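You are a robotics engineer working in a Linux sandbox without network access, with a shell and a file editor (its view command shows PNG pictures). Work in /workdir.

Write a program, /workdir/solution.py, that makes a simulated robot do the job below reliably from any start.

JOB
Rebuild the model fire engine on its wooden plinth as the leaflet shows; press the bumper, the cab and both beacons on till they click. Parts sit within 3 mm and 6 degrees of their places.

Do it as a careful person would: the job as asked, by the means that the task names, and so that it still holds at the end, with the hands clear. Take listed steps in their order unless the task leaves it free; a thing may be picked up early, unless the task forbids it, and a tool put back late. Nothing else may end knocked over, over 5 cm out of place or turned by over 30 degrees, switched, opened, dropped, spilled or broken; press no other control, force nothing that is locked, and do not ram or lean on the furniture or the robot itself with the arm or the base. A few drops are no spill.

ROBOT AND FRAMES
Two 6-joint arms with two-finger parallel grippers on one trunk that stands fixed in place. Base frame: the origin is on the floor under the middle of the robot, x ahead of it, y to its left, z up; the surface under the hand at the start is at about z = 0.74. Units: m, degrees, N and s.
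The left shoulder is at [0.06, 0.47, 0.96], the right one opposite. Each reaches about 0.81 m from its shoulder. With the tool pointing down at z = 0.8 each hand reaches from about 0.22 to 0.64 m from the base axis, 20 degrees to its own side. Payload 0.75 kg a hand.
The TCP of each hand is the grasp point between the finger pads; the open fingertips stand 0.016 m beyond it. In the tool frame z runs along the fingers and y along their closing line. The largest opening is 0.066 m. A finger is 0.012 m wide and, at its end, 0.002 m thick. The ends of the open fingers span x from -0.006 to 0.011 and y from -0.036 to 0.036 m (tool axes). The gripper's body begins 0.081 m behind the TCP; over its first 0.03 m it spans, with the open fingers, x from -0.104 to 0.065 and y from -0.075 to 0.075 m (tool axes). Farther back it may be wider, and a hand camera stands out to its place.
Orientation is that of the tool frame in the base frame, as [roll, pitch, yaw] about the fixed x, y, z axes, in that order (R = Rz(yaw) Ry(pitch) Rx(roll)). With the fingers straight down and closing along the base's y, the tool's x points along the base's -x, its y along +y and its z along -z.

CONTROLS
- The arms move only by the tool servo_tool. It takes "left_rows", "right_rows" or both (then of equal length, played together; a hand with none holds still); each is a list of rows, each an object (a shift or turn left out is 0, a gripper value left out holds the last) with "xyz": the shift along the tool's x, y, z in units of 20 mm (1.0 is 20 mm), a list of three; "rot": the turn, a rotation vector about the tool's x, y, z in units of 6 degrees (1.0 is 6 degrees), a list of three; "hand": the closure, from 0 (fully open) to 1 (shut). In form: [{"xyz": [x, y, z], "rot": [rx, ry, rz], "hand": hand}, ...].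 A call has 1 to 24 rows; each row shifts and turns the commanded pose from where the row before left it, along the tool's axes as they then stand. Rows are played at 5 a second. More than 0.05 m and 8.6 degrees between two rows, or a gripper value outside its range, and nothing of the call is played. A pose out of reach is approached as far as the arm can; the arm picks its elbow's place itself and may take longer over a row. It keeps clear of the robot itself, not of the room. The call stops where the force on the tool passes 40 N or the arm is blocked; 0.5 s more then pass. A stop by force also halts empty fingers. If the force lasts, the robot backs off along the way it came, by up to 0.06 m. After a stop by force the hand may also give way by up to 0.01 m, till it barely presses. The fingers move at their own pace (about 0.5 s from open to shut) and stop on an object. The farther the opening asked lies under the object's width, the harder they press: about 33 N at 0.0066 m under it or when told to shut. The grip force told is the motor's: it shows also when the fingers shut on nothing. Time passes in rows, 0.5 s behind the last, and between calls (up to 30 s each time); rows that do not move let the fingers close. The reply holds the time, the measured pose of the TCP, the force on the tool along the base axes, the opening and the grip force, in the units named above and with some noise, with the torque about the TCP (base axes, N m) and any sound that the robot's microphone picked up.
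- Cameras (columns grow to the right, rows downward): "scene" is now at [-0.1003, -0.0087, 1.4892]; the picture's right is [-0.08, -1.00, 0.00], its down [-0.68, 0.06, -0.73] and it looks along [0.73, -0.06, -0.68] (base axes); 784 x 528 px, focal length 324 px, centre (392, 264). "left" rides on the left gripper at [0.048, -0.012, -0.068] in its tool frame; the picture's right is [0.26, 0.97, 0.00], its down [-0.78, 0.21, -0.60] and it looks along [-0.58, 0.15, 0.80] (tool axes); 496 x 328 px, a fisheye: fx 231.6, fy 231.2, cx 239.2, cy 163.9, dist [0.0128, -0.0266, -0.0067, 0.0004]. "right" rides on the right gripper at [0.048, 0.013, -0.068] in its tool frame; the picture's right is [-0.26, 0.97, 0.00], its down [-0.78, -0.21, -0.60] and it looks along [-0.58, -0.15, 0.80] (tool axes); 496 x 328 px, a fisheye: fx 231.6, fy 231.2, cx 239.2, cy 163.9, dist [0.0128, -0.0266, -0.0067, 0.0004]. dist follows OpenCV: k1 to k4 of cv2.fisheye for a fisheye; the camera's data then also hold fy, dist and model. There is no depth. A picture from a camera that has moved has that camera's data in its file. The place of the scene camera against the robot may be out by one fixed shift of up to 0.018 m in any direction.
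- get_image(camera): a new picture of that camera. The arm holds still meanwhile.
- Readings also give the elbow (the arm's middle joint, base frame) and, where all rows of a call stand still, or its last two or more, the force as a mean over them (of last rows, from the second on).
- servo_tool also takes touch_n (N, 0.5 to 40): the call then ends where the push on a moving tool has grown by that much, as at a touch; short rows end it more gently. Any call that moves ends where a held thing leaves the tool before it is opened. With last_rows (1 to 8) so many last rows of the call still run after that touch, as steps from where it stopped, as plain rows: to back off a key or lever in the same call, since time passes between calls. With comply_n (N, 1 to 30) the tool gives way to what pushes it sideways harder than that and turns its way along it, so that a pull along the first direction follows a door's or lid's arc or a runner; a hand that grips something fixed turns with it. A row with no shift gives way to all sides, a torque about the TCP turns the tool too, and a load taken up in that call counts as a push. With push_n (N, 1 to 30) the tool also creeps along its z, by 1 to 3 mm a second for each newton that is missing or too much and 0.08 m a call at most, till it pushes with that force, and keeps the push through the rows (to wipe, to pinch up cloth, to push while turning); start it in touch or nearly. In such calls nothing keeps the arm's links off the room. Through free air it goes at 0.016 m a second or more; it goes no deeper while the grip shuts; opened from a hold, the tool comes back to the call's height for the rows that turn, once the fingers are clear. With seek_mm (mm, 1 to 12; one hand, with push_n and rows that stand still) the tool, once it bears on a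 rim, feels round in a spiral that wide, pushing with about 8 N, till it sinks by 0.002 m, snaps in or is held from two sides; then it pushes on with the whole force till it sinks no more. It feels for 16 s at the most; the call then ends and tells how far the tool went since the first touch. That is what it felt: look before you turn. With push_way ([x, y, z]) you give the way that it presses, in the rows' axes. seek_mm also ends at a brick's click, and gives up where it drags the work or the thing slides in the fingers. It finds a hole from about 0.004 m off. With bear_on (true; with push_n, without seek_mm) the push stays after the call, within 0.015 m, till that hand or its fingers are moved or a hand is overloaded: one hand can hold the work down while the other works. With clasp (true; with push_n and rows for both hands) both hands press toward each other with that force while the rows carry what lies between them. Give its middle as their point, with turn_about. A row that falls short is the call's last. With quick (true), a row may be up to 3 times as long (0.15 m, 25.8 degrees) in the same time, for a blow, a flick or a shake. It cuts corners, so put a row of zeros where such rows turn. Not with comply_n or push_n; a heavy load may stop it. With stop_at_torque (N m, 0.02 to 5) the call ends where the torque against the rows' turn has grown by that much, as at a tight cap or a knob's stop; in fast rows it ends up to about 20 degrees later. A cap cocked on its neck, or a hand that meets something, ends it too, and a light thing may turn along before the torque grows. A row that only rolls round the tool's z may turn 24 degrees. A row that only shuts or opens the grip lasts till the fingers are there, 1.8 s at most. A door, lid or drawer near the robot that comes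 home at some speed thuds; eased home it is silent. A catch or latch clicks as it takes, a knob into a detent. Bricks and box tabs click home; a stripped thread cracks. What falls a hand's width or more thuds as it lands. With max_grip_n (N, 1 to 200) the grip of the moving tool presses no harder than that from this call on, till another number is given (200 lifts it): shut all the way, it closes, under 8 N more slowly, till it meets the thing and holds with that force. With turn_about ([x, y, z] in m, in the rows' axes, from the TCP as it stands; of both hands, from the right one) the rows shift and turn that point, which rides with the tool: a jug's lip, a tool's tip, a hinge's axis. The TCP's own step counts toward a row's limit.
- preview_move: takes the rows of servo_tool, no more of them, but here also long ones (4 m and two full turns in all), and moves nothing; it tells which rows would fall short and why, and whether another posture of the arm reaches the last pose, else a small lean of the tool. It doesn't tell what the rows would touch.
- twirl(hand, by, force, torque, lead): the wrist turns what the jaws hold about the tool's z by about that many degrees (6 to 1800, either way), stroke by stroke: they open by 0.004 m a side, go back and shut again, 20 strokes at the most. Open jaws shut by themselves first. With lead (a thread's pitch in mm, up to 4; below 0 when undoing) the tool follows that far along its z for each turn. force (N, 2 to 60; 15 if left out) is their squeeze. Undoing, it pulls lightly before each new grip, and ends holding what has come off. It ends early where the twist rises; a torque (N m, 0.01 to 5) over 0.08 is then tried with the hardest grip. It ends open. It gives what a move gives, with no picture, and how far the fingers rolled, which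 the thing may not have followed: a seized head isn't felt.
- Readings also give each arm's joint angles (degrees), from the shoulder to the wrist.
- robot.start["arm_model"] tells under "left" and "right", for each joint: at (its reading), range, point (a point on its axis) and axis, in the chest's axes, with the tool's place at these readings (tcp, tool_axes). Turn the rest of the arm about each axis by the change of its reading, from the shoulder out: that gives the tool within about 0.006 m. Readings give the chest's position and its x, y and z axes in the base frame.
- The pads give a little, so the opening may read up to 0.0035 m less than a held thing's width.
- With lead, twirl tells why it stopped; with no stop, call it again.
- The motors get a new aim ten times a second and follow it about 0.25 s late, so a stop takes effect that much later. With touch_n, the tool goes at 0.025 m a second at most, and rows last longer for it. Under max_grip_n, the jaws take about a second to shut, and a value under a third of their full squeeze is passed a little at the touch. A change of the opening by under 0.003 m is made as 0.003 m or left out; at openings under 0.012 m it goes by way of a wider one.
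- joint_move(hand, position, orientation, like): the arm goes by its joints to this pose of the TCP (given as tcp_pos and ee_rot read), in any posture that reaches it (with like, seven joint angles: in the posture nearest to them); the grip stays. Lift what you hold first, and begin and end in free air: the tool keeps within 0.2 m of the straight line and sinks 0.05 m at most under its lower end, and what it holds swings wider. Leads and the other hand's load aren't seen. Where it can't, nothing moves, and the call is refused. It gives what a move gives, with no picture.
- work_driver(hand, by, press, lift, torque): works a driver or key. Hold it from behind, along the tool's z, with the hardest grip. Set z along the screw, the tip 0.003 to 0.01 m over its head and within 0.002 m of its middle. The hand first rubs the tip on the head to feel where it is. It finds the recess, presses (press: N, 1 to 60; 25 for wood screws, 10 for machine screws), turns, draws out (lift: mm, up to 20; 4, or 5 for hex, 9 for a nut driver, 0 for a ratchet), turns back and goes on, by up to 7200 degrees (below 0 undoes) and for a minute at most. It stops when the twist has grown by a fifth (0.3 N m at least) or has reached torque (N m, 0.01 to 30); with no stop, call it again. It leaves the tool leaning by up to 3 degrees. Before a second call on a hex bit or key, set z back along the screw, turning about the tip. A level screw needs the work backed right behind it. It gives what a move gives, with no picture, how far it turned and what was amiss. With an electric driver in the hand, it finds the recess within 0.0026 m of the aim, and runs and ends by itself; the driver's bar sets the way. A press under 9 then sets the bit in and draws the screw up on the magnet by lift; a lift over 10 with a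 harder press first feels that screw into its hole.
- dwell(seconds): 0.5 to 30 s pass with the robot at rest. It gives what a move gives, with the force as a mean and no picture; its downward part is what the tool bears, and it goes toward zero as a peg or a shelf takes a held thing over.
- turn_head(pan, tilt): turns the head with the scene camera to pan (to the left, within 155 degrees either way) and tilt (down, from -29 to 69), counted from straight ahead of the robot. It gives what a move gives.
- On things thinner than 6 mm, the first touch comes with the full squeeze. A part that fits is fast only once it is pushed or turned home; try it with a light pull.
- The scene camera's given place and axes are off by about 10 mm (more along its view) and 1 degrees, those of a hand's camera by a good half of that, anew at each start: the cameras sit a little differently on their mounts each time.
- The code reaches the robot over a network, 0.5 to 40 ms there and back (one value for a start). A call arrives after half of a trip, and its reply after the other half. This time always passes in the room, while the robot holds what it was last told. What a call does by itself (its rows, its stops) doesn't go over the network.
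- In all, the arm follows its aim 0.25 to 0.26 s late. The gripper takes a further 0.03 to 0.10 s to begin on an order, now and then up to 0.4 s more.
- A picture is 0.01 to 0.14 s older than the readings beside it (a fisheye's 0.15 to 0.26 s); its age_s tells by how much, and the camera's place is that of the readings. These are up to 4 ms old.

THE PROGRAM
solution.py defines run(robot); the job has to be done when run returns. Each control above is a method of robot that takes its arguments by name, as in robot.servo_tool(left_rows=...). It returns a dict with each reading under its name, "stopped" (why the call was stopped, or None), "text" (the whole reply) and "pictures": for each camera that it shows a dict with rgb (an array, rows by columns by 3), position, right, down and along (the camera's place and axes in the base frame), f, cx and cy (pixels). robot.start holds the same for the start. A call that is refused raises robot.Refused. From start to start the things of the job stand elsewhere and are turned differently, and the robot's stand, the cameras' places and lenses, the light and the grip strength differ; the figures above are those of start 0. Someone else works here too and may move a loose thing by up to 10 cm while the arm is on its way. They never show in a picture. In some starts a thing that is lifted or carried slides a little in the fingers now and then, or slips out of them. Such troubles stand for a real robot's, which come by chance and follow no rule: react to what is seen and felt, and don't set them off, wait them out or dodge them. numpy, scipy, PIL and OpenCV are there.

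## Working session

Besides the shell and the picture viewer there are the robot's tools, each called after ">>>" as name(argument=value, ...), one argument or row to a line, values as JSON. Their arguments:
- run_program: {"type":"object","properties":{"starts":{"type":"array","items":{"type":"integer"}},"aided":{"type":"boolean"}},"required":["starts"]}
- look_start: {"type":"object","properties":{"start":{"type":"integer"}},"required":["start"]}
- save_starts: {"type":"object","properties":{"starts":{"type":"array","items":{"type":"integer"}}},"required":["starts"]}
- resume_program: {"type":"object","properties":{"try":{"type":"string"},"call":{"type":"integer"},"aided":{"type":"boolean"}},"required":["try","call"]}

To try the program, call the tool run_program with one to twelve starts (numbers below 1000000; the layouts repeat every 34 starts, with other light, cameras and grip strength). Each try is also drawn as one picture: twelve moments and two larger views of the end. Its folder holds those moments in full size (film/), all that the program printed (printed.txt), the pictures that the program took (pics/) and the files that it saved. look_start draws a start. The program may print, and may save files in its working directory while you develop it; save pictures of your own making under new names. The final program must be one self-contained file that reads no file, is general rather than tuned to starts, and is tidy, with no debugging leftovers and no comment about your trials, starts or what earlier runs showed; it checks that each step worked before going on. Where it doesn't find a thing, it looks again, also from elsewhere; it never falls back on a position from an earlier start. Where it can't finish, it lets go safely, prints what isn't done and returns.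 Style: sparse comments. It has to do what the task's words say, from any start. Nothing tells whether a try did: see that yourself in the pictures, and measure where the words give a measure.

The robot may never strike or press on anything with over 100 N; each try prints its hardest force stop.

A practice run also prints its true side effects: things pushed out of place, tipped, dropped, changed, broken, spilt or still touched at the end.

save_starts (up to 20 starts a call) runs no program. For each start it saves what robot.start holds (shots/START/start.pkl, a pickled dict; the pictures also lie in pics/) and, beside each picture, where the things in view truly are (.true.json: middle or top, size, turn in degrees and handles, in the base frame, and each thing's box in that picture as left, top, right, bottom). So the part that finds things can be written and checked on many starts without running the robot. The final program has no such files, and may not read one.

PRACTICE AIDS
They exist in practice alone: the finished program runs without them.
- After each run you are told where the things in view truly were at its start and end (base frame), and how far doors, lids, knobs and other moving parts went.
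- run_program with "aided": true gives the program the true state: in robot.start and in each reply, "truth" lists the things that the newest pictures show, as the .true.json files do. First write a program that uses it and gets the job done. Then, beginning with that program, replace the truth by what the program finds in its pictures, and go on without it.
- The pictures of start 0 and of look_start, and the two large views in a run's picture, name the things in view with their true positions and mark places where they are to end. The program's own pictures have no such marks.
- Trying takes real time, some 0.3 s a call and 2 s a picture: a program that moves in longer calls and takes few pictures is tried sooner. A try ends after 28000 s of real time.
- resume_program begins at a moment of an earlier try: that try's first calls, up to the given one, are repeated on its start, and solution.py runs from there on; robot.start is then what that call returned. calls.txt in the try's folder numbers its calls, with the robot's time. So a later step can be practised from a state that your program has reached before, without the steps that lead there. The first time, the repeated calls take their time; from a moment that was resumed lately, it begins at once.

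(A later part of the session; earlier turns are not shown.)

```bash
cd /workdir && cat src/i_plan.py src/e_fit.py && cat v2.py v3.py v1.py
```

```text
# Choosing hands, grasps and places to regrip

DETOUR = 5.0


class Plan:
    """One transfer: the part is taken at 'spin' of its pose and set down at 'goal', its seat or a spot on the mat."""

    def __init__(self, cost, arm, grasp, width, opening, spin=np.eye(4), goal=None, final=False):
        self.cost, self.arm, self.grasp, self.width, self.opening = cost, arm, grasp, width, opening
        self.spin, self.goal, self.final = spin, goal, final


def backed(tool, by):
    """The tool drawn up and off what lies between its fingers."""
    return pose(tool[:3, 3] + by * unit(UP - tool[2, 1] * tool[:3, 1]), tool[:3, :3])


def hold_strains(arm, tools):
    steep = (tools[..., 2, 2] < -0.5) & (np.abs(tools[..., 2, 1]) < 0.5)
    strains = np.full(steep.shape, np.inf)
    if steep.any():
        tools = tools[steep]
        glance = np.arccos(0.58 * tools[:, 2, 0] - 0.81 * tools[:, 2, 2]) / DEG
        strains[steep] = ((arm.strain(tools) + arm.strain(tools + pose(UP * 35) - np.eye(4))) / 2
                          + (np.maximum(glance - 50, 0) / 20) ** 2)
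    return strains


def crowding(scene, thing, T, grasp, opening, least):
    """A cost for how near the hand comes to other things on its way down to this grasp."""
    tool, gap = T @ grasp, np.inf
    for dz in (0, 10, 24, 50):
        hand = backed(tool, dz)
        gap = min(gap, scene.hand_gap(hand, opening, [thing], 5) - min(dz / 10, 2))
        if gap < least or dz < 20 and min(gap_between(BODY, hand, thing.shape, T, 8) - 4, *(
                gap_between(FINGER, F, thing.shape, T, 8) for F in finger_poses(hand, opening))) < min(least, 0.8):
            return np.inf
    return 0.3 * max(3 - gap, 0) ** 2


def best_opening(scene, thing, T, grasp, width, margin=None):
    """The cost of the room that the hand has at this grasp, and how wide to open. Setting down needs only a margin."""
    found = (np.inf, OPEN)
    if scene.gap(BODY, T @ grasp, [thing], 5) < 4 + min(margin or 0, 0):
        return found
    for penalty, opening, least in [(0, width + 5, margin)] if margin else [
            (0, max(width + 16, 32), 1.2), (0.7, width + 8, 1.0), (2, width + 5, 0.4)]:
        if penalty < found[0] and opening < OPEN + 8:
            opening = min(opening, OPEN)
            found = min(found, (penalty + crowding(scene, thing, T, grasp, opening, least), opening))
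    return found


def cheapest(costs, check, effort):
    """The index with the least cost once check(index) has added its (cost, opening), that cost and that opening."""
    costs, openings = costs.copy(), {}
    while len(openings) < effort and costs.min() < np.inf:
        index = np.unravel_index(costs.argmin(), costs.shape)
        if index in openings:
            return index, costs[index], openings[index]
        extra, openings[index] = check(*index)
        costs[index] += extra
    return None


def free_spots(scene, thing, count):
    """Places on the mat with room around them, well apart."""
    spots = np.array([(x, y, 5) for x in range(-120, 121, 20) for y in range(-380, 381, 20)], float)
    room = (BOARD + 25 - np.abs(spots[:, :2])).min(1)
    for other in scene.things[1:]:
        if other is not thing:
            room = np.minimum(room, other.shape.distance(apply(inv(other.T), spots), 80))
    chosen = []
    for k in range(count):
        chosen.append(spots[(room - k % 2 * 0.4 * np.abs(spots[:, 1] - scene.midline)).argmax()])
        room = np.where(np.linalg.norm(spots - chosen[-1], axis=1) < 200 / count ** 0.5, -1e3, room)
    return chosen


def waypoints(scene, thing, count):
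    """Poses in which a part may be set down on the mat to be taken anew."""
    kind, shape, poses = thing.kind, thing.shape, []
    for spot, R in itertools.product(free_spots(scene, thing, count), kind.rests):
        if R[2, 2] > 0.9 or thing.T[2, 2] < 0.7 and R[2, 2] > -0.7:
            for yaw in np.arange(0, 360 / (len(kind.spins) if R[2, 2] > 0.9 else 1), 20) * DEG:
                T = pose([*spot[:2], np.abs(R[2]) @ shape.size / 2], rz(yaw) @ R) @ pose(-shape.middle)
                if (np.abs(apply(T, shape.corners)[:, :2]) < BOARD).all():
                    poses.append(T)
    return poses


def reachable_seat(arms, scene, thing, seat):
    """The seat, tipped toward the robot if no hand can hold the part there upright."""
    kind = thing.kind
    for tip in (0, 4, 8, 12):
        T = nudge(seat, np.array([0, 0, 0.2 * tip, 0, -tip * DEG, 0]))
        costs = np.array([hold_strains(arm, (T @ kind.spins)[:, None] @ kind.grasps) for arm in arms])
        if cheapest(costs, lambda a, s, g: best_opening(scene, thing, T @ kind.spins[s], kind.grasps[g], kind.widths[g], 0.2), 300):
            return T
    return None


def unwanted(arms, grasps, T, shunned):
    """A cost for grasps that are like those that have failed on this part."""
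    costs = np.zeros((len(arms), len(grasps)))
    for arm, tool in shunned:
        costs[arms.index(arm)] += 3.0 * (np.abs(T @ grasps - tool)[:, :3, :3].max((1, 2)) < 0.3)
    return costs


def plan_fetch(arms, scene, thing, shunned=()):
    """A slanted hold on a part that no hand can take squarely, or None."""
    grasps, widths, costs = thing.kind.slanted()
    costs = costs + unwanted(arms, grasps, thing.T, shunned) + [hold_strains(arm, thing.T @ grasps) for arm in arms]
    found = cheapest(costs, lambda a, g: best_opening(scene, thing, thing.T, grasps[g], widths[g]), 12000)
    if found:
        (a, g), cost, opening = found
        return Plan(cost, arms[a], grasps[g], widths[g], opening)


def plan_transfer(arms, scene, thing, seat, shunned=(), holder=None, direct=True, spots=6):
    """The first transfer of the easiest way to bring a part to its seat, or None.

    Every hold starts with its strain as its cost, and is checked for room only when the best way uses it.
    """
    kind, stops = thing.kind, [thing.T, seat] + waypoints(scene, thing, spots)
    grasps, widths, ranks, openings = kind.grasps, kind.widths, kind.ranks, {}
    if holder:
        grasps, widths, ranks = np.r_[grasps, [inv(holder.load.place)]], np.r_[widths, holder.load.width], np.r_[ranks, 0]
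    costs = np.array([[hold_strains(arm, (T @ kind.spins)[:, None] @ grasps) for arm in arms] for T in stops])
    costs[1] += 0.5 * costs[1] + 0.5 * ranks
    costs[0] += 0.3 * ranks + np.stack([unwanted(arms, grasps, thing.T @ spin, shunned) for spin in kind.spins], 1)
    costs[2:] *= 0.6
    if holder:
        hold = (0, arms.index(holder), 0, len(grasps) - 1)
        costs[0], costs[hold], openings[hold] = np.inf, 0, OPEN
        costs[1, ..., -1] += 0 if direct else np.inf
    lying = np.array([40 if T[2, 2] < 0.7 else 80 if holder else np.inf for T in stops[2:]])
    best = costs.min(2)
    while len(openings) < 900:
        first, second = (best[0] + best[1:]).reshape(len(stops) - 1, -1), (best[1] + best[1:]).reshape(len(stops) - 1, -1)
        total = first.min(1) + np.r_[0, np.minimum(second[1:].min(1), lying) + DETOUR]
        k = int(total.argmin())
        if total[k] == np.inf:
            break
        (a, g), (b, h) = (divmod(int(leg[k].argmin()), len(grasps)) for leg in (first, second))
        holds = [(0, a, g), (k + 1, a, g)] + [(1, b, h), (k + 1, b, h)] * bool(k and second[k].min() < np.inf)
        holds = [(stop, i, int(costs[stop, i, :, j].argmin()), j) for stop, i, j in holds]
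        unchecked = sorted(hold for hold in holds if hold not in openings)
        if not unchecked:
            return Plan(total[k], arms[a], grasps[g], widths[g], openings[holds[0]],
                        kind.spins[holds[0][2]], stops[k + 1] @ kind.spins[holds[1][2]], k == 0)
        stop, _, spin, g = hold = unchecked[0]
        T = stops[stop] @ kind.spins[spin]
        if stop > 1 and scene.gap(thing.shape, T, [thing, scene.board], 8) < 7:
            costs[stop] = np.inf
        else:
            margins = (None, 0.2) if g < len(kind.grasps) else (-3, -0.5)
            extra, openings[hold] = best_opening(scene, thing, T, grasps[g], widths[g], margins[stop == 1])
            costs[hold] += extra
        best[stop] = costs[stop].min(1)
    return plan_transfer(arms, scene, thing, seat, shunned, holder, direct, 24) if spots < 24 and best[0].min() < np.inf else None


# Fitting shapes to pictures

ALIKE = 10.0  # so many neighbouring edge points err together


def edge_hits(pic, points, tangents, reach):
    """The picture's edges across these outline points.

    Gives which points show, how a point's motion moves it across its edge (px per mm),
    and the offsets and strengths of the three best edges near each.
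    """
    moved = pic.project(points[:, None] + np.concatenate([np.zeros((len(points), 1, 3)), 0.01 * tangents[:, None],
                                                          np.tile(0.01 * np.eye(3), (len(points), 1, 1))], 1))
    uv, along = moved[:, 0], unit(moved[:, 1] - moved[:, 0])
    across = along[:, ::-1] * [1, -1]
    slope = ((moved[:, 2:] - uv[:, None]) * across[:, None]).sum(2) * 100
    steps = np.arange(-reach - 1, reach + 1.1, 0.5)
    line = uv[:, None] + steps[:, None] * across[:, None]
    profile = sum(sample(pic.smooth, line + k * along[:, None]) for k in (-1.2, 0, 1.2)) / 3
    rise = np.linalg.norm(profile[:, 2:] - profile[:, :-2], axis=2)
    a, b, c = rise[:, :-2], rise[:, 1:-1], rise[:, 2:]
    peak = (b > a) & (b >= c) & pic.shows(line[:, 2:-2])
    strength = peak * np.clip((b - 1.5) / (12 + 0.08 * profile[:, 2:-2].mean(2)), 0, 1) ** 0.7
    place = steps[2:-2] + 0.25 * (a - c) / np.minimum(a - 2 * b + c, -1e-6) * peak
    best = np.argsort(-strength / (1 + (place / reach) ** 2), axis=1)[:, :3]
    return pic.shows(uv), slope, np.take_along_axis(place, best, 1), np.take_along_axis(strength, best, 1)


def solve_edges(J, places, strengths, prior, pull, scales):
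    """The step that lays outline points on edges, its information, and each point's support."""
    x, i = np.zeros(J.shape[1]), np.arange(len(J))
    for scale in scales:
        r = places - (J @ x)[:, None]
        w = strengths / (1 + (r / scale) ** 2) ** 2
        k = w.argmax(1)
        info = J.T @ (J * w[i, k, None])
        x = np.linalg.solve(info + prior, J.T @ (w[i, k] * places[i, k]) + prior @ pull)
    return x, info, (np.minimum(2 * strengths, 1) * np.exp(-(places - (J @ x)[:, None]) ** 2)).max(1)


def fit_shape(shape, T, views, prior, reaches=(4, 3, 2), anchor=None, most=260):
    """The pose near T at which the shape's outline lies on the pictures' edges.

    Each view is (picture, the shape's place on the thing that is fitted, what may hide it). The prior
    holds the pose to the anchor. Gives the pose, its information and the share of the outline that is met.
    """
    anchor = T if anchor is None else anchor
    info, share = np.zeros((6, 6)), 0.0
    for reach in reaches:
        rows = []
        for pic, place, screens in views:
            at, eye = T @ place, pic.T[:3, 3]
            edges = shape.outline(apply(np.linalg.inv(at), eye), most)[0]
            edges = edges[pic.shows(pic.project(apply(at, edges[:, :3])))]
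            for screen, S in screens:
                edges = edges[~screen.hides(apply(inv(S), eye), apply(inv(S) @ at, edges[:, :3]))]
            if len(edges) >= 4:
                points = apply(at, edges[:, :3])
                _, slope, places, strengths = edge_hits(pic, points, edges[:, 3:6] @ at[:3, :3].T, reach)
                rows.append((np.c_[slope, np.cross(points - T[:3, 3], slope)], places, strengths))
        if not rows:
            break
        J, places, strengths = (np.vstack(column) for column in zip(*rows))
        step, info, support = solve_edges(J, places, strengths, ALIKE * prior, offset(anchor, T),
                                          np.geomspace(0.6 * reach, max(0.6, 0.25 * reach), 5))
        T, share = nudge(T, step), float(support.mean())
    return T, info / ALIKE, share
from dev import *
def features(pic,sig=0.8,eps=0.03):
    g=np.log(blur(pic.rgb,sig)+20)
    gx,gy=(cv2.Sobel(g,cv2.CV_32F,*d,scale=1/8) for d in ((1,0),(0,1)))
    xx,yy,xy=(gx*gx).sum(2),(gy*gy).sum(2),(gx*gy).sum(2); n=xx+yy+eps**2
    return np.dstack([(xx-yy)/n,2*xy/n]),np.dstack([gx.sum(2),gy.sum(2)])/np.sqrt(3*n)[...,None]
def memory(pic,shape,place,most=700,**k):
    Q,F=features(pic,**k); cover=pic.covered(shape.solids,place); inner=grown(cover,-2)
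    m=grown(cover,1)&pic.free&(np.linalg.norm(Q,axis=2)>.25)
    uv=pic.pixels[m]; i=thinned(len(uv),most); uv=uv[i]; iv=(uv[:,1].astype(int),uv[:,0].astype(int))
    C=inv(place)@pic.T; rays=pic.ray(uv)@C[:3,:3].T; depth=shape.cast(C[:3,3],rays)[0]; hit=np.isfinite(depth)
    e=shape.outline(C[:3,3],400)[0][:,:3]-C[:3,3]; near=(rays@unit(e).T).argmax(1); depth=np.where(hit,depth,np.linalg.norm(e[near],axis=1))
    return C[:3,3]+rays*depth[:,None],np.c_[Q[iv],F[iv]*inner[iv][:,None]]
def scores(pic,mem,places,**k):
    P,f=mem; img=np.dstack(features(pic,**k)).astype(np.float32)*pic.free[...,None]
    uv=pic.project(P@np.swapaxes(places[:,:3,:3],1,2)+places[:,None,:3,3])
    return (sample(img,uv)*f).sum((1,2))/(f**2).sum()
if __name__=='__main__':
    pairs=pickle.load(open('v/pairs.pkl','rb')); runs={}; k=eval(sys.argv[1]) if len(sys.argv)>1 else {}
    S=np.arange(-9,9.1,.5); rows=[]
    for o in pairs:
        r=runs.setdefault(o['run'],None) or Run(o['run']); runs[o['run']]=r
        shape=KINDS[o['kind']].shape; ref=r.pic(o['ref']); ref=ref.seen_from(ref.mount); mem=memory(ref,shape,o['place'],**k)
        for n,t,_ in o['later'][:2]:
            pic=r.pic(n); tool=pic.T@inv(pic.mount); down=unit(-tool[2,:3]*[1,0,1]); pic=pic.seen_from(pic.mount)
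            sc=scores(pic,mem,np.array([pose(down*s)@o['place'] for s in S]),**k)
            i=sc.argmax(); los=np.degrees(np.arccos(down@unit((apply(o['place'],shape.middle)-pic.T[:3,3])*[1,0,1])))
            dz=None if t is None or o['t0'] is None else (o['t0']-t)[2].round(1)
            print('%-8s %-11s %3d los %2.0f n %3d  best %4.1f %.2f null %.2f  at-3 %.2f at-6 %.2f at+3 %.2f truth %s'%(o['run'][9:],o['kind'],n,los,len(mem[0]),S[i],sc[i],sc[18],sc[12],sc[6],sc[24],dz))
from v2 import *
pairs=pickle.load(open('v/pairs.pkl','rb')); runs={}
def moves(place,shape,c,steps):
    g=np.array(list(itertools.product(*steps)))+c
    return g,np.array([pose(PAD+[x,0,z],ry(a))@pose(-PAD)@place for x,z,a in g])
for o in pairs:
    r=runs.setdefault(o['run'],None) or Run(o['run']); runs[o['run']]=r
    shape=KINDS[o['kind']].shape; ref=r.pic(o['ref']); ref=ref.seen_from(ref.mount); mem=memory(ref,shape,o['place'],400)
    for n,t,_ in o['later'][:1]+o['later'][2:][-1:]:
        pic=r.pic(n); tool=pic.T@inv(pic.mount); down=unit(-tool[2,:3]*[1,0,1]); pic=pic.seen_from(pic.mount); u=min(1/shape.radius,4*DEG)
        g,Ps=moves(o['place'],shape,0,(np.arange(-6,6.1,1),np.arange(-4,10.1,1),np.arange(-4,4.1)*u)); sc=scores(pic,mem,Ps); null=sc[np.abs(g).sum(1).argmin()]
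        c=g[sc.argmax()]
        g,Ps=moves(o['place'],shape,c,(np.arange(-1,1.1,.25),np.arange(-1.5,1.6,.25),np.arange(-2,2.1)*u/2)); sc=scores(pic,mem,Ps); c=g[sc.argmax()]
        dz=None if t is None or o['t0'] is None else (t-o['t0']).round(1)
        if sc.max()>null+.03: print('%-8s %-11s %3d down %s best %s %.2f null %.2f truth %s'%(o['run'][9:],o['kind'],n,down[::2],c/[1,1,DEG],sc.max(),null,dz))
# collect (reference, later) pairs of held parts -> v/pairs.pkl
from dev import *
import re
out=[]
for d in sys.argv[1:]:
    r=Run(d); tr={}
    for l in open(r.d+'/notes.txt'):
        m=re.search(r'(locate|in hand) (\d+) .*TRUTH \[(.*)\] yaw (\S+) tilt (\S+)/(\S+)',l)
        if m: tr[int(m[2])]=np.r_[np.array(m[3].split(),float),float(m[5])-float(m[6])]
    ns=sorted(r.shots)
    for n in ns:
        x=r.shots[n]
        if x['load'] and not r.shots[n-1]['load']:
            later=list(itertools.takewhile(lambda k:k in r.shots and r.shots[k]['load'],range(n,n+20)))
            later=later[:3]+later[3:][-1:]
            out.append(dict(run=d,kind=x['load'][0],ref=n-1,place=x['load'][1],later=[(k,tr.get(k),r.shots[k]['load'][1]) for k in later],t0=tr.get(n-2)))
pickle.dump(out,open('v/pairs.pkl','wb')); print(len(out),sum(len(o['later']) for o in out))
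```

```bash
cd /workdir && cat src/c_pic.py src/x_log.py
```

```text
# Pictures

BOARD = np.array([170.0, 440.0])
TABLE = -8.0
PITCH = 20.0


def sample(image, uv):
    """The image's values at these pixels, interpolated."""
    flat = uv.reshape(-1, 2).astype(np.float32)
    n = len(flat)
    padded = np.zeros((n // 1000 + 1, 1000, 2), np.float32)
    padded.reshape(-1, 2)[:n] = flat
    values = cv2.remap(image, padded, None, cv2.INTER_LINEAR, borderMode=cv2.BORDER_REPLICATE)
    return values.reshape(-1, *image.shape[2:])[:n].reshape(uv.shape[:-1] + image.shape[2:])


def blur(image, sigma):
    return cv2.GaussianBlur(image, (0, 0), sigma)


def grown(mask, by):
    kernel = cv2.getStructuringElement(cv2.MORPH_ELLIPSE, (2 * abs(by) + 1,) * 2)
    return (cv2.dilate if by > 0 else cv2.erode)(mask.astype(np.uint8), kernel) > 0


class Picture:
    def __init__(self, data):
        self.rgb = np.asarray(data["rgb"], np.float32)
        self.f = np.array([data["f"], data.get("fy", data["f"])])
        self.centre = np.array([data["cx"], data["cy"]])
        self.dist = data["dist"] if data.get("model") == "fisheye" else None
        u, _, v = np.linalg.svd(np.stack([data["right"], data["down"], data["along"]], 1))
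        self.told = pose(1000 * np.array(data["position"]), u @ v)
        self.T = self.told
        self.smooth = blur(self.rgb, 0.7)
        h, w = self.rgb.shape[:2]
        self.pixels = np.stack(np.meshgrid(np.arange(w), np.arange(h)), 2).astype(np.float32)
        self.free = np.zeros((h, w), bool)
        self.free[3:-3, 3:-3] = True
        if self.dist is not None:
            self.free &= np.linalg.norm(self.pixels - [w / 2, h / 2], axis=2) < 0.475 * w
        self.frame, self.whole = self.free, self
        soft = blur(self.rgb, 1.5)
        self.green = (soft[..., 1] > 1.12 * soft[..., 0]) & (soft[..., 1] > np.maximum(soft[..., 2], 20))

    def seen_from(self, T, free=None):
        other = copy.copy(self)
        other.T, other.free = T, self.free if free is None else free
        return other

    def bend(self, t):
        k, s = self.dist, t * t
        return 1 + s * (k[0] + s * (k[1] + s * (k[2] + s * k[3])))

    def pixel(self, local):
        if self.dist is None:
            scale = 1 / np.maximum(local[..., 2], 1e-3)
        else:
            r = np.maximum(np.hypot(local[..., 0], local[..., 1]), 1e-9)
            t = np.minimum(np.arctan2(r, local[..., 2]), 1.3)
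            scale = t * self.bend(t) / r
        return local[..., :2] * scale[..., None] * self.f + self.centre

    def ray(self, uv):
        xy = (uv - self.centre) / self.f
        if self.dist is None:
            return unit(np.concatenate([xy, np.ones_like(xy[..., :1])], -1))
        t = r = np.clip(np.linalg.norm(xy, axis=-1, keepdims=True), 1e-9, 1.15)
        for _ in range(6):
            t = r / self.bend(t)
        return np.concatenate([unit(xy) * np.sin(t), np.cos(t)], -1)

    def project(self, points):
        return self.pixel(apply(inv(self.T), points))

    def on_level(self, uv, z=0.0, at=None):
        T = self.T if at is None else at
        d = self.ray(uv) @ T[:3, :3].T
        return T[:3, 3] + d * ((z - T[2, 3]) / np.minimum(d[..., 2:], -1e-3))

    def shows(self, uv):
        h, w = self.free.shape
        return self.free[np.clip(np.rint(uv[..., 1]).astype(int), 0, h - 1),
                         np.clip(np.rint(uv[..., 0]).astype(int), 0, w - 1)]

    def covered(self, solids, T):
        """The pixels that these solids cover when they stand at T."""
        mask = np.zeros(self.free.shape, np.uint8)
        for _, points, *_ in solids:
            local = apply(inv(self.T) @ T, points)
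            if len(local) <= 16:
                t = np.linspace(0, 1, 12)[:, None, None, None]
                local = (local[:, None] * t + local[None] * (1 - t)).reshape(-1, 3)
            local = local[local[:, 2] > 0.2 * np.linalg.norm(local, axis=1)]
            if len(local) >= 3:
                cv2.fillConvexPoly(mask, cv2.convexHull(np.rint(self.pixel(local) * 8).astype(np.int32)), 1, shift=3)
        return mask > 0


def grid_marks(pic):
    """Points on the board's printed lines: their rays, the normals of their planes of sight, weights."""
    region = grown(grown(pic.green, 1), -4) & pic.free
    if region.sum() < 1500:
        return None
    g = blur(np.log(pic.rgb.sum(2) + 10), 1.25)
    gx, gy, xx, xy, yy = (cv2.Sobel(g, cv2.CV_32F, i, j) / (8 if i + j == 1 else 4)
                          for i, j in ((1, 0), (0, 1), (2, 0), (1, 1), (0, 2)))
    ridge = np.maximum(np.hypot((xx - yy) / 2, xy) - (xx + yy) / 2, 0)
    angle = 0.5 * np.arctan2(blur(-2 * xy * ridge, 2.5), blur((yy - xx) * ridge, 2.5))
    nx, ny = np.cos(angle), np.sin(angle)
    curve = -(xx * nx * nx + 2 * xy * nx * ny + yy * ny * ny)
    along = xx * ny * ny - 2 * xy * nx * ny + yy * nx * nx
    floor = max(0.003, 4.5 * np.median(np.abs(along[region])))
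    shift = (gx * nx + gy * ny) / np.maximum(curve, 1e-6)
    m = region & (np.abs(shift) < 0.55) & (curve > floor)
    if m.sum() < 150:
        return None
    uv = pic.pixels[m] + shift[m, None] * np.c_[nx[m], ny[m]]
    rays = pic.ray(uv)
    return rays, unit(np.cross(rays, pic.ray(uv + np.c_[-ny[m], nx[m]]))), np.minimum(curve[m] / floor - 0.7, 4.0)


def grid_axes(normals, R):
    lean = np.abs(normals @ R.T)[:, :2]
    return 1 - lean.argmin(1), lean.min(1)


def fit_grid(pic, marks, T, prior, scales=(4, 3, 2, 1.5, 1, 0.7, 0.5, 0.5)):
    """The camera pose near T that lays the marks on the grid, its information, and the share that fits."""
    rays, normals, weight = marks
    axis, lean = grid_axes(normals, T[:3, :3])
    use = (lean < 0.15) & (rays @ T[2, :3] < -0.3)
    rays, axis, weight = rays[use], axis[use], weight[use]
    if len(rays) < 120:
        return T, np.zeros((6, 6)), 0.0
    i, start = np.arange(len(rays)), T
    for scale in scales:
        d = rays @ T[:3, :3].T
        t = -T[2, 3] / np.minimum(d[:, 2], -0.05)
        x = (T[:3, 3] + d * t[:, None])[i, axis]
        across = np.zeros_like(d)
        across[i, axis], across[:, 2] = 1, d[i, axis] * t / T[2, 3]
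        zoom = pic.f[0] / (t * np.linalg.norm(across, axis=1))
        J = np.c_[across, np.cross(d * t[:, None], across)] * zoom[:, None]
        r = (x - np.round(x / PITCH) * PITCH) * zoom
        w = 0.1 * weight / (1 + (r / scale) ** 2) ** 2
        info = J.T @ (J * w[:, None])
        T = nudge(T, -np.linalg.solve(info + prior, J.T @ (w * r) + prior @ offset(T, start)))
    return T, info, float(weight[np.abs(r) < 0.8].sum() / weight.sum())


def find_grid(pic, marks, T):
    """As fit_grid, for a pose that may be several degrees and some grid cells out."""
    use = np.flatnonzero(marks[0] @ T[2, :3] < -0.6)
    if len(use) < 120:
        return T, np.zeros((6, 6)), 0.0
    rays, normals, weight = (m[use[thinned(len(use), 600)]] for m in marks)
    heights = np.maximum(T[2, 3] + np.arange(-40, 40, 1.0), 30)
    tries = []
    for tip in itertools.product(np.arange(-8, 9) * 0.017, repeat=2):
        R = turn([*tip, 0]) @ T[:3, :3]
        R = rz(-np.angle(weight @ np.exp(4j * np.arctan2(normals @ R[1], normals @ R[0]))) / 4) @ R
        axis, d = grid_axes(normals, R)[0], rays @ R.T
        waves = np.array([np.exp(2j * np.pi / PITCH * np.outer(heights, d[m, j] / -d[m, 2])) @ weight[m]
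                          for j, m in ((0, axis == 0), (1, axis == 1))])
        k = np.abs(waves).sum(0).argmax()
        phase = -np.angle(waves[:, k]) * PITCH / (2 * np.pi)
        xy = phase + np.round((T[:2, 3] - phase) / PITCH) * PITCH
        tries.append((np.abs(waves[:, k]).sum(), pose([*xy, heights[k]], R)))
    tries.sort(key=lambda tried: -tried[0])
    return max((fit_grid(pic, marks, tried, spread(10, 3)) for _, tried in tries[:3]), key=lambda fit: fit[2])


def grid_cells(pic, marks, T):
    """Shifts of T by whole cells, each with how well it suits the board's outline and heavy lines."""
    rays, normals, weight = marks
    green = grown(grown(pic.green, 2), -2)
    steep = pic.free & (pic.ray(pic.pixels) @ T[2, :3] < -0.45)
    inner = pic.on_level(pic.pixels[steep & grown(green, -3)][::10], at=T)[:, :2]
    rim = pic.on_level(pic.pixels[steep & green & ~grown(green, -1) & grown(pic.free, -2)], at=T)[:, :2]
    axis, d = grid_axes(normals, T[:3, :3])[0], rays @ T[:3, :3].T
    lines = np.rint((T[:2, 3] + d[:, :2] * (-T[2, 3] / np.minimum(d[:, 2:], -0.05))) / PITCH).astype(int)
    heavy = [np.bincount(lines[axis == j, j] % 5, weight[axis == j] ** 2, 5) + 1 for j in (0, 1)]
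    for cell in itertools.product(range(-4, 5), repeat=2):
        shift = PITCH * np.array(cell)
        on_rim = (np.abs((np.abs(rim + shift) - BOARD).max(1) - 2) < 6).sum()
        beyond = (np.abs(inner + shift) > BOARD + 8).any(1).sum()
        lined = sum(heavy[j][-cell[j] % 5] / heavy[j].sum() for j in (0, 1))
        yield pose(T[:3, 3] + [*shift, 0], T[:3, :3]), on_rim / 10 - beyond / 5 + 10 * lined


def sight_grid(pic, guess, doubt):
    """The camera's pose by the grid and its information, or None where the grid doesn't settle it."""
    marks = grid_marks(pic)
    if marks is None:
        return None
    wide = np.diag(doubt)[:3].max() > 2.5 ** 2
    T, info, share = find_grid(pic, marks, guess) if wide else fit_grid(pic, marks, guess, np.linalg.inv(doubt) / 4)
    weight = np.linalg.inv(doubt + np.linalg.inv(info + spread(1e3, 1e3)))

    def surprise(tried):
        return offset(tried, guess) @ weight @ offset(tried, guess)

    if wide:
        (first, T), (second, _) = sorted(((surprise(c) / 2 - merit, c) for c, merit in grid_cells(pic, marks, T)),
                                         key=lambda pair: pair[0])[:2]
        if second - first < 4 or share < 0.86 or surprise(T) > 35:
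            return None
    return (T, info) if share > 0.7 and surprise(T) < 70 else None


import pickle, time, traceback
np.set_printoptions(suppress=True, linewidth=220, precision=2)
LOG=[]; NOTES=[]
def fmt(x): return ' '.join('%.2f'%v for v in np.r_[x[:3],x[3:]/DEG])
def note(*a): NOTES.append('[%d] '%len(LOG)+' '.join(str(x) for x in a).replace('np.float64','').replace('array',''))
class Spy:
    def __init__(s,robot):
        s.robot=robot; s.start=robot.start; s.Refused=robot.Refused; s.truth={}; s.n=0; s.see(robot.start); s.cpu=0
    def see(s,r):
        for t in r.get('truth') or []:
            k=t['name']
            if 'beacon' in k:
                ks=[n for n in s.truth if 'beacon' in n]
                d=[np.linalg.norm(np.array(s.truth[n]['centre'])-t['centre']) for n in ks]
                k=ks[int(np.argmin(d))] if ks and (min(d)<.005 or len(ks)==2) else 'amber beacon %d'%len(ks)
            s.truth[k]=t
    def __getattr__(s,name):
        def call(**kw):
            r=getattr(s.robot,name)(**kw); s.see(r); d=dict(r)
            if r.get('pictures'):
                d['pictures']={}
                for c,p in r['pictures'].items(): s.n+=1; d['pictures'][c]={k:v for k,v in p.items() if k!='rgb'}; d['pictures'][c]['n']=s.n
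            LOG.append((name,kw,d))
            odd=[l for l in r.get('text','').split('\n') if l and not l.startswith(('time','left','right','chest','head','stops so','stopped in'))]
            if name!='get_image' and (odd or r.get('stopped')): note('   >>',name,str(r.get('stopped'))[:110],odd)
            return r
        return call
NAMES={'bumper':'front bumper','headlight panel':'headlight panel','siren':'siren','bell':'brass bell','interior':'cab interior','cab':'fire engine cab','left beacon':'amber beacon 0','right beacon':'amber beacon 1','cradle':'boom cradle','engine cover':'engine cover','ladder':'yellow ladder','locker':'tool locker','turret':'boom turret','main boom':'main boom','basket boom':'basket boom','basket':'rescue basket','chassis':'fire engine chassis'}
SHOTS=[]
_look=Arm.look
def look(self):
    g=self.cal.camera(self.q); p=_look(self); p.n=self.robot.n
    if not p.sure or np.abs(offset(p.T,g)[:3]).max()>1.5: note('   look',self.side,p.n,p.sure,fmt(offset(p.T,g)))
    SHOTS.append(dict(n=p.n,side=self.side,T=p.T,mount=self.mount,opening=p.opening,call=len(LOG),things=[(t.kind.name,t.T) for t in self.scene.things if t.kind],load=(self.load.thing.kind.name,self.load.place) if self.load else None))
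    return p
Arm.look=look
_settle=Arm.settle
def settle(self,goal,point=PAD,**k):
    n=len(LOG); m=self.miss(goal,point); r=_settle(self,goal,point,**k)
    if not r or len(LOG)-n>5: note('   settle',r,len(LOG)-n,m,'->',self.miss(goal,point),offset(self.tool,goal)[3:]/DEG,'trim',self.trim/DEG)
    return r
Arm.settle=settle
def dump(extra=None):
    pickle.dump(dict(log=LOG,shots=SHOTS,extra=extra),open('log.pkl','wb')); open('notes.txt','w').write('\n'.join(NOTES)+'\n')
B=[]
def truth_pose(t):
    return B[0].W@pose([*np.array(t['centre'][:2])*1000,t['foot_top_z'][0]*1000],rz(t['yaw']*DEG))
def versus(thing):
    """the truth of this thing against the estimate: centre shift, yaw, true tilt"""
    b=B[0]
    if getattr(b,'W',None) is None: return ''
    name=NAMES[next(n for n,k,*_ in STEPS+[('chassis',CHASSIS)] if k is thing.kind)].rstrip(' 01')
    ts=[t for k,t in b.robot.truth.items() if k.startswith(name)]
    if not ts: return 'no truth'
    d,t=min(((apply(b.W,np.array(t['centre'])*1000)-thing.centre,t) for t in ts),key=lambda p:np.linalg.norm(p[0]))
    return 'TRUTH %s yaw %.0f tilt %s/%.0f'%(d.round(1),rotvec(truth_pose(t)[:3,:3]@thing.T[:3,:3].T)[2]/DEG,t.get('tilt',0),np.arccos(min(1,thing.T[2,2]))/DEG)
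_find=Bench.find
def find(self,kinds,*a,**k):
    t0=time.process_time(); r=_find(self,kinds,*a,**k); tr=self.robot.truth
    if len(kinds)==16 and tr:
        ok=[x for x in r if x.kind.name!='beacon' and NAMES[next(n for n,k,*_ in STEPS if k is x.kind)] in tr]
        A=np.array([tr[NAMES[next(n for n,k,*_ in STEPS if k is x.kind)]]['centre'] for x in ok])*1000; Q=np.array([x.centre for x in ok]); keep=np.ones(len(A),bool)
        for lim in (20,5,2.5,0):
            a=A[keep]-A[keep].mean(0); b=Q[keep]-Q[keep].mean(0)
            th=np.arctan2((a[:,0]*b[:,1]-a[:,1]*b[:,0]).sum(),(a[:,:2]*b[:,:2]).sum()); self.W=pose(Q[keep].mean(0)-rz(th)@A[keep].mean(0),rz(th))
            e=np.linalg.norm(apply(self.W,A)-Q,axis=1); keep=e<max(lim,np.median(e)*2)
    for x in r:
        if len(kinds)<16 or x.merit<1.2 or x.lead<.15 or tr and x in ok and e[ok.index(x)]>2.5: note('   found',x.kind.name,x.centre.round(),'%.2f %.2f'%(x.merit,x.lead),versus(x))
    note('   find took %.0f s'%(time.process_time()-t0)); return r
Bench.find=find
_in_hand=Builder.in_hand
def in_hand(self,arm,pic,*a):
    P=arm.load.place; _in_hand(self,arm,pic,*a); note('   in hand',pic.n,fmt(offset(arm.load.place,P)),'share %.2f'%arm.load.share,'width %.1f'%arm.width,versus(arm.load.thing))
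Builder.in_hand=in_hand
_locate=Builder.locate
def locate(self,thing,pic,*a,**k):
    P=thing.T; r=_locate(self,thing,pic,*a,**k); note('   locate',pic.n,fmt(offset(thing.T,P)),'share %.2f'%r,versus(thing)); return r
Builder.locate=locate
_sits=Builder.sits
def sits(self,arm,thing):
    r=_sits(self,arm,thing); note('   RESULT',thing.kind.name,self.robot.n,r,versus(thing)); return r
Builder.sits=sits
_init=Builder.__init__
def init(self,robot): _init(self,robot); B.append(self)
Builder.__init__=init
CKPT={}; ALLKINDS={k.name:k for k in [CHASSIS]+[s[1] for s in STEPS]}
def checkpoint(b,tag):
    ts=b.scene.things
    CKPT[len(LOG)]=copy.deepcopy(dict(tag=tag,arms=[{k:(vars(v) if k=='cal' else v) for k,v in vars(a).items() if k not in('robot','scene','load')} for a in b.arms],
        loads=[a.load and dict(vars(a.load),thing=ts.index(a.load.thing)) for a in b.arms],
        things=[(t.kind and t.kind.name,t.T) for t in ts],built={n:ts.index(t) for n,t in b.built.items()},loose=[ts.index(t) for t in b.loose],
        lost=[(k.name,x) for k,x in b.lost],midline=b.scene.midline,W=getattr(b,'W',None),truth=b.robot.truth))
    note('CKPT',tag)
def restore(b,c):
    for a,d in zip(b.arms,c['arms']):
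        vars(a.cal).update(d.pop('cal')); vars(a).update(d)
    fixed=[b.scene.board.shape,EASEL,WALL,FOOT]
    ts=b.scene.things=[Thing(ALLKINDS[k].shape,T,ALLKINDS[k]) if k else Thing(fixed[i],T) for i,(k,T) in enumerate(c['things'])]
    b.scene.board,b.easel,b.scene.midline,b.W,b.robot.truth=ts[0],ts[1],c['midline'],c['W'],c['truth']
    b.built={n:ts[i] for n,i in c['built'].items()}; b.loose=[ts[i] for i in c['loose']]; b.lost=[(ALLKINDS[k],x) for k,x in c['lost']]
    for a,l in zip(b.arms,c['loads']):
        if l: a.load=Load.__new__(Load); vars(a.load).update(l,thing=ts[l['thing']])
_transfer=Builder.transfer
def transfer(self,step,*a): checkpoint(self,step[0]); return _transfer(self,step,*a)
Builder.transfer=transfer
_press_home=Builder.press_home
def press_home(self,arm,thing,*a): checkpoint(self,'press '+thing.kind.name); return _press_home(self,arm,thing,*a)
Builder.press_home=press_home
RESUME=None; EXPERIMENT=None
_run=run
def run(robot):
    spy=Spy(robot)
    try:
        if RESUME:
            start,cs=pickle.load(open('/workdir/runs/%s/ckpt.pkl'%RESUME[0],'rb')); spy.start=start; b=Builder(spy); restore(b,cs[RESUME[1]]); LOG.extend([('old',{},{})]*RESUME[1])
            (EXPERIMENT or Builder.build)(b)
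        else: _run(spy)
    except Exception: note(traceback.format_exc()); print(traceback.format_exc()[-600:])
    finally:
        b=B[0]; note('cpu %.0f'%time.process_time())
        print('built',len(b.built)-1,'calls',len(LOG),'pictures',spy.n,'troubles',[n.split('TROUBLE')[1] for n in NOTES if 'TROUBLE' in n])
        dump(dict(W=getattr(b,'W',None),built={n:t.T for n,t in b.built.items()},easel=b.easel.T))
        pickle.dump((spy.start,CKPT),open('ckpt.pkl','wb'))
```

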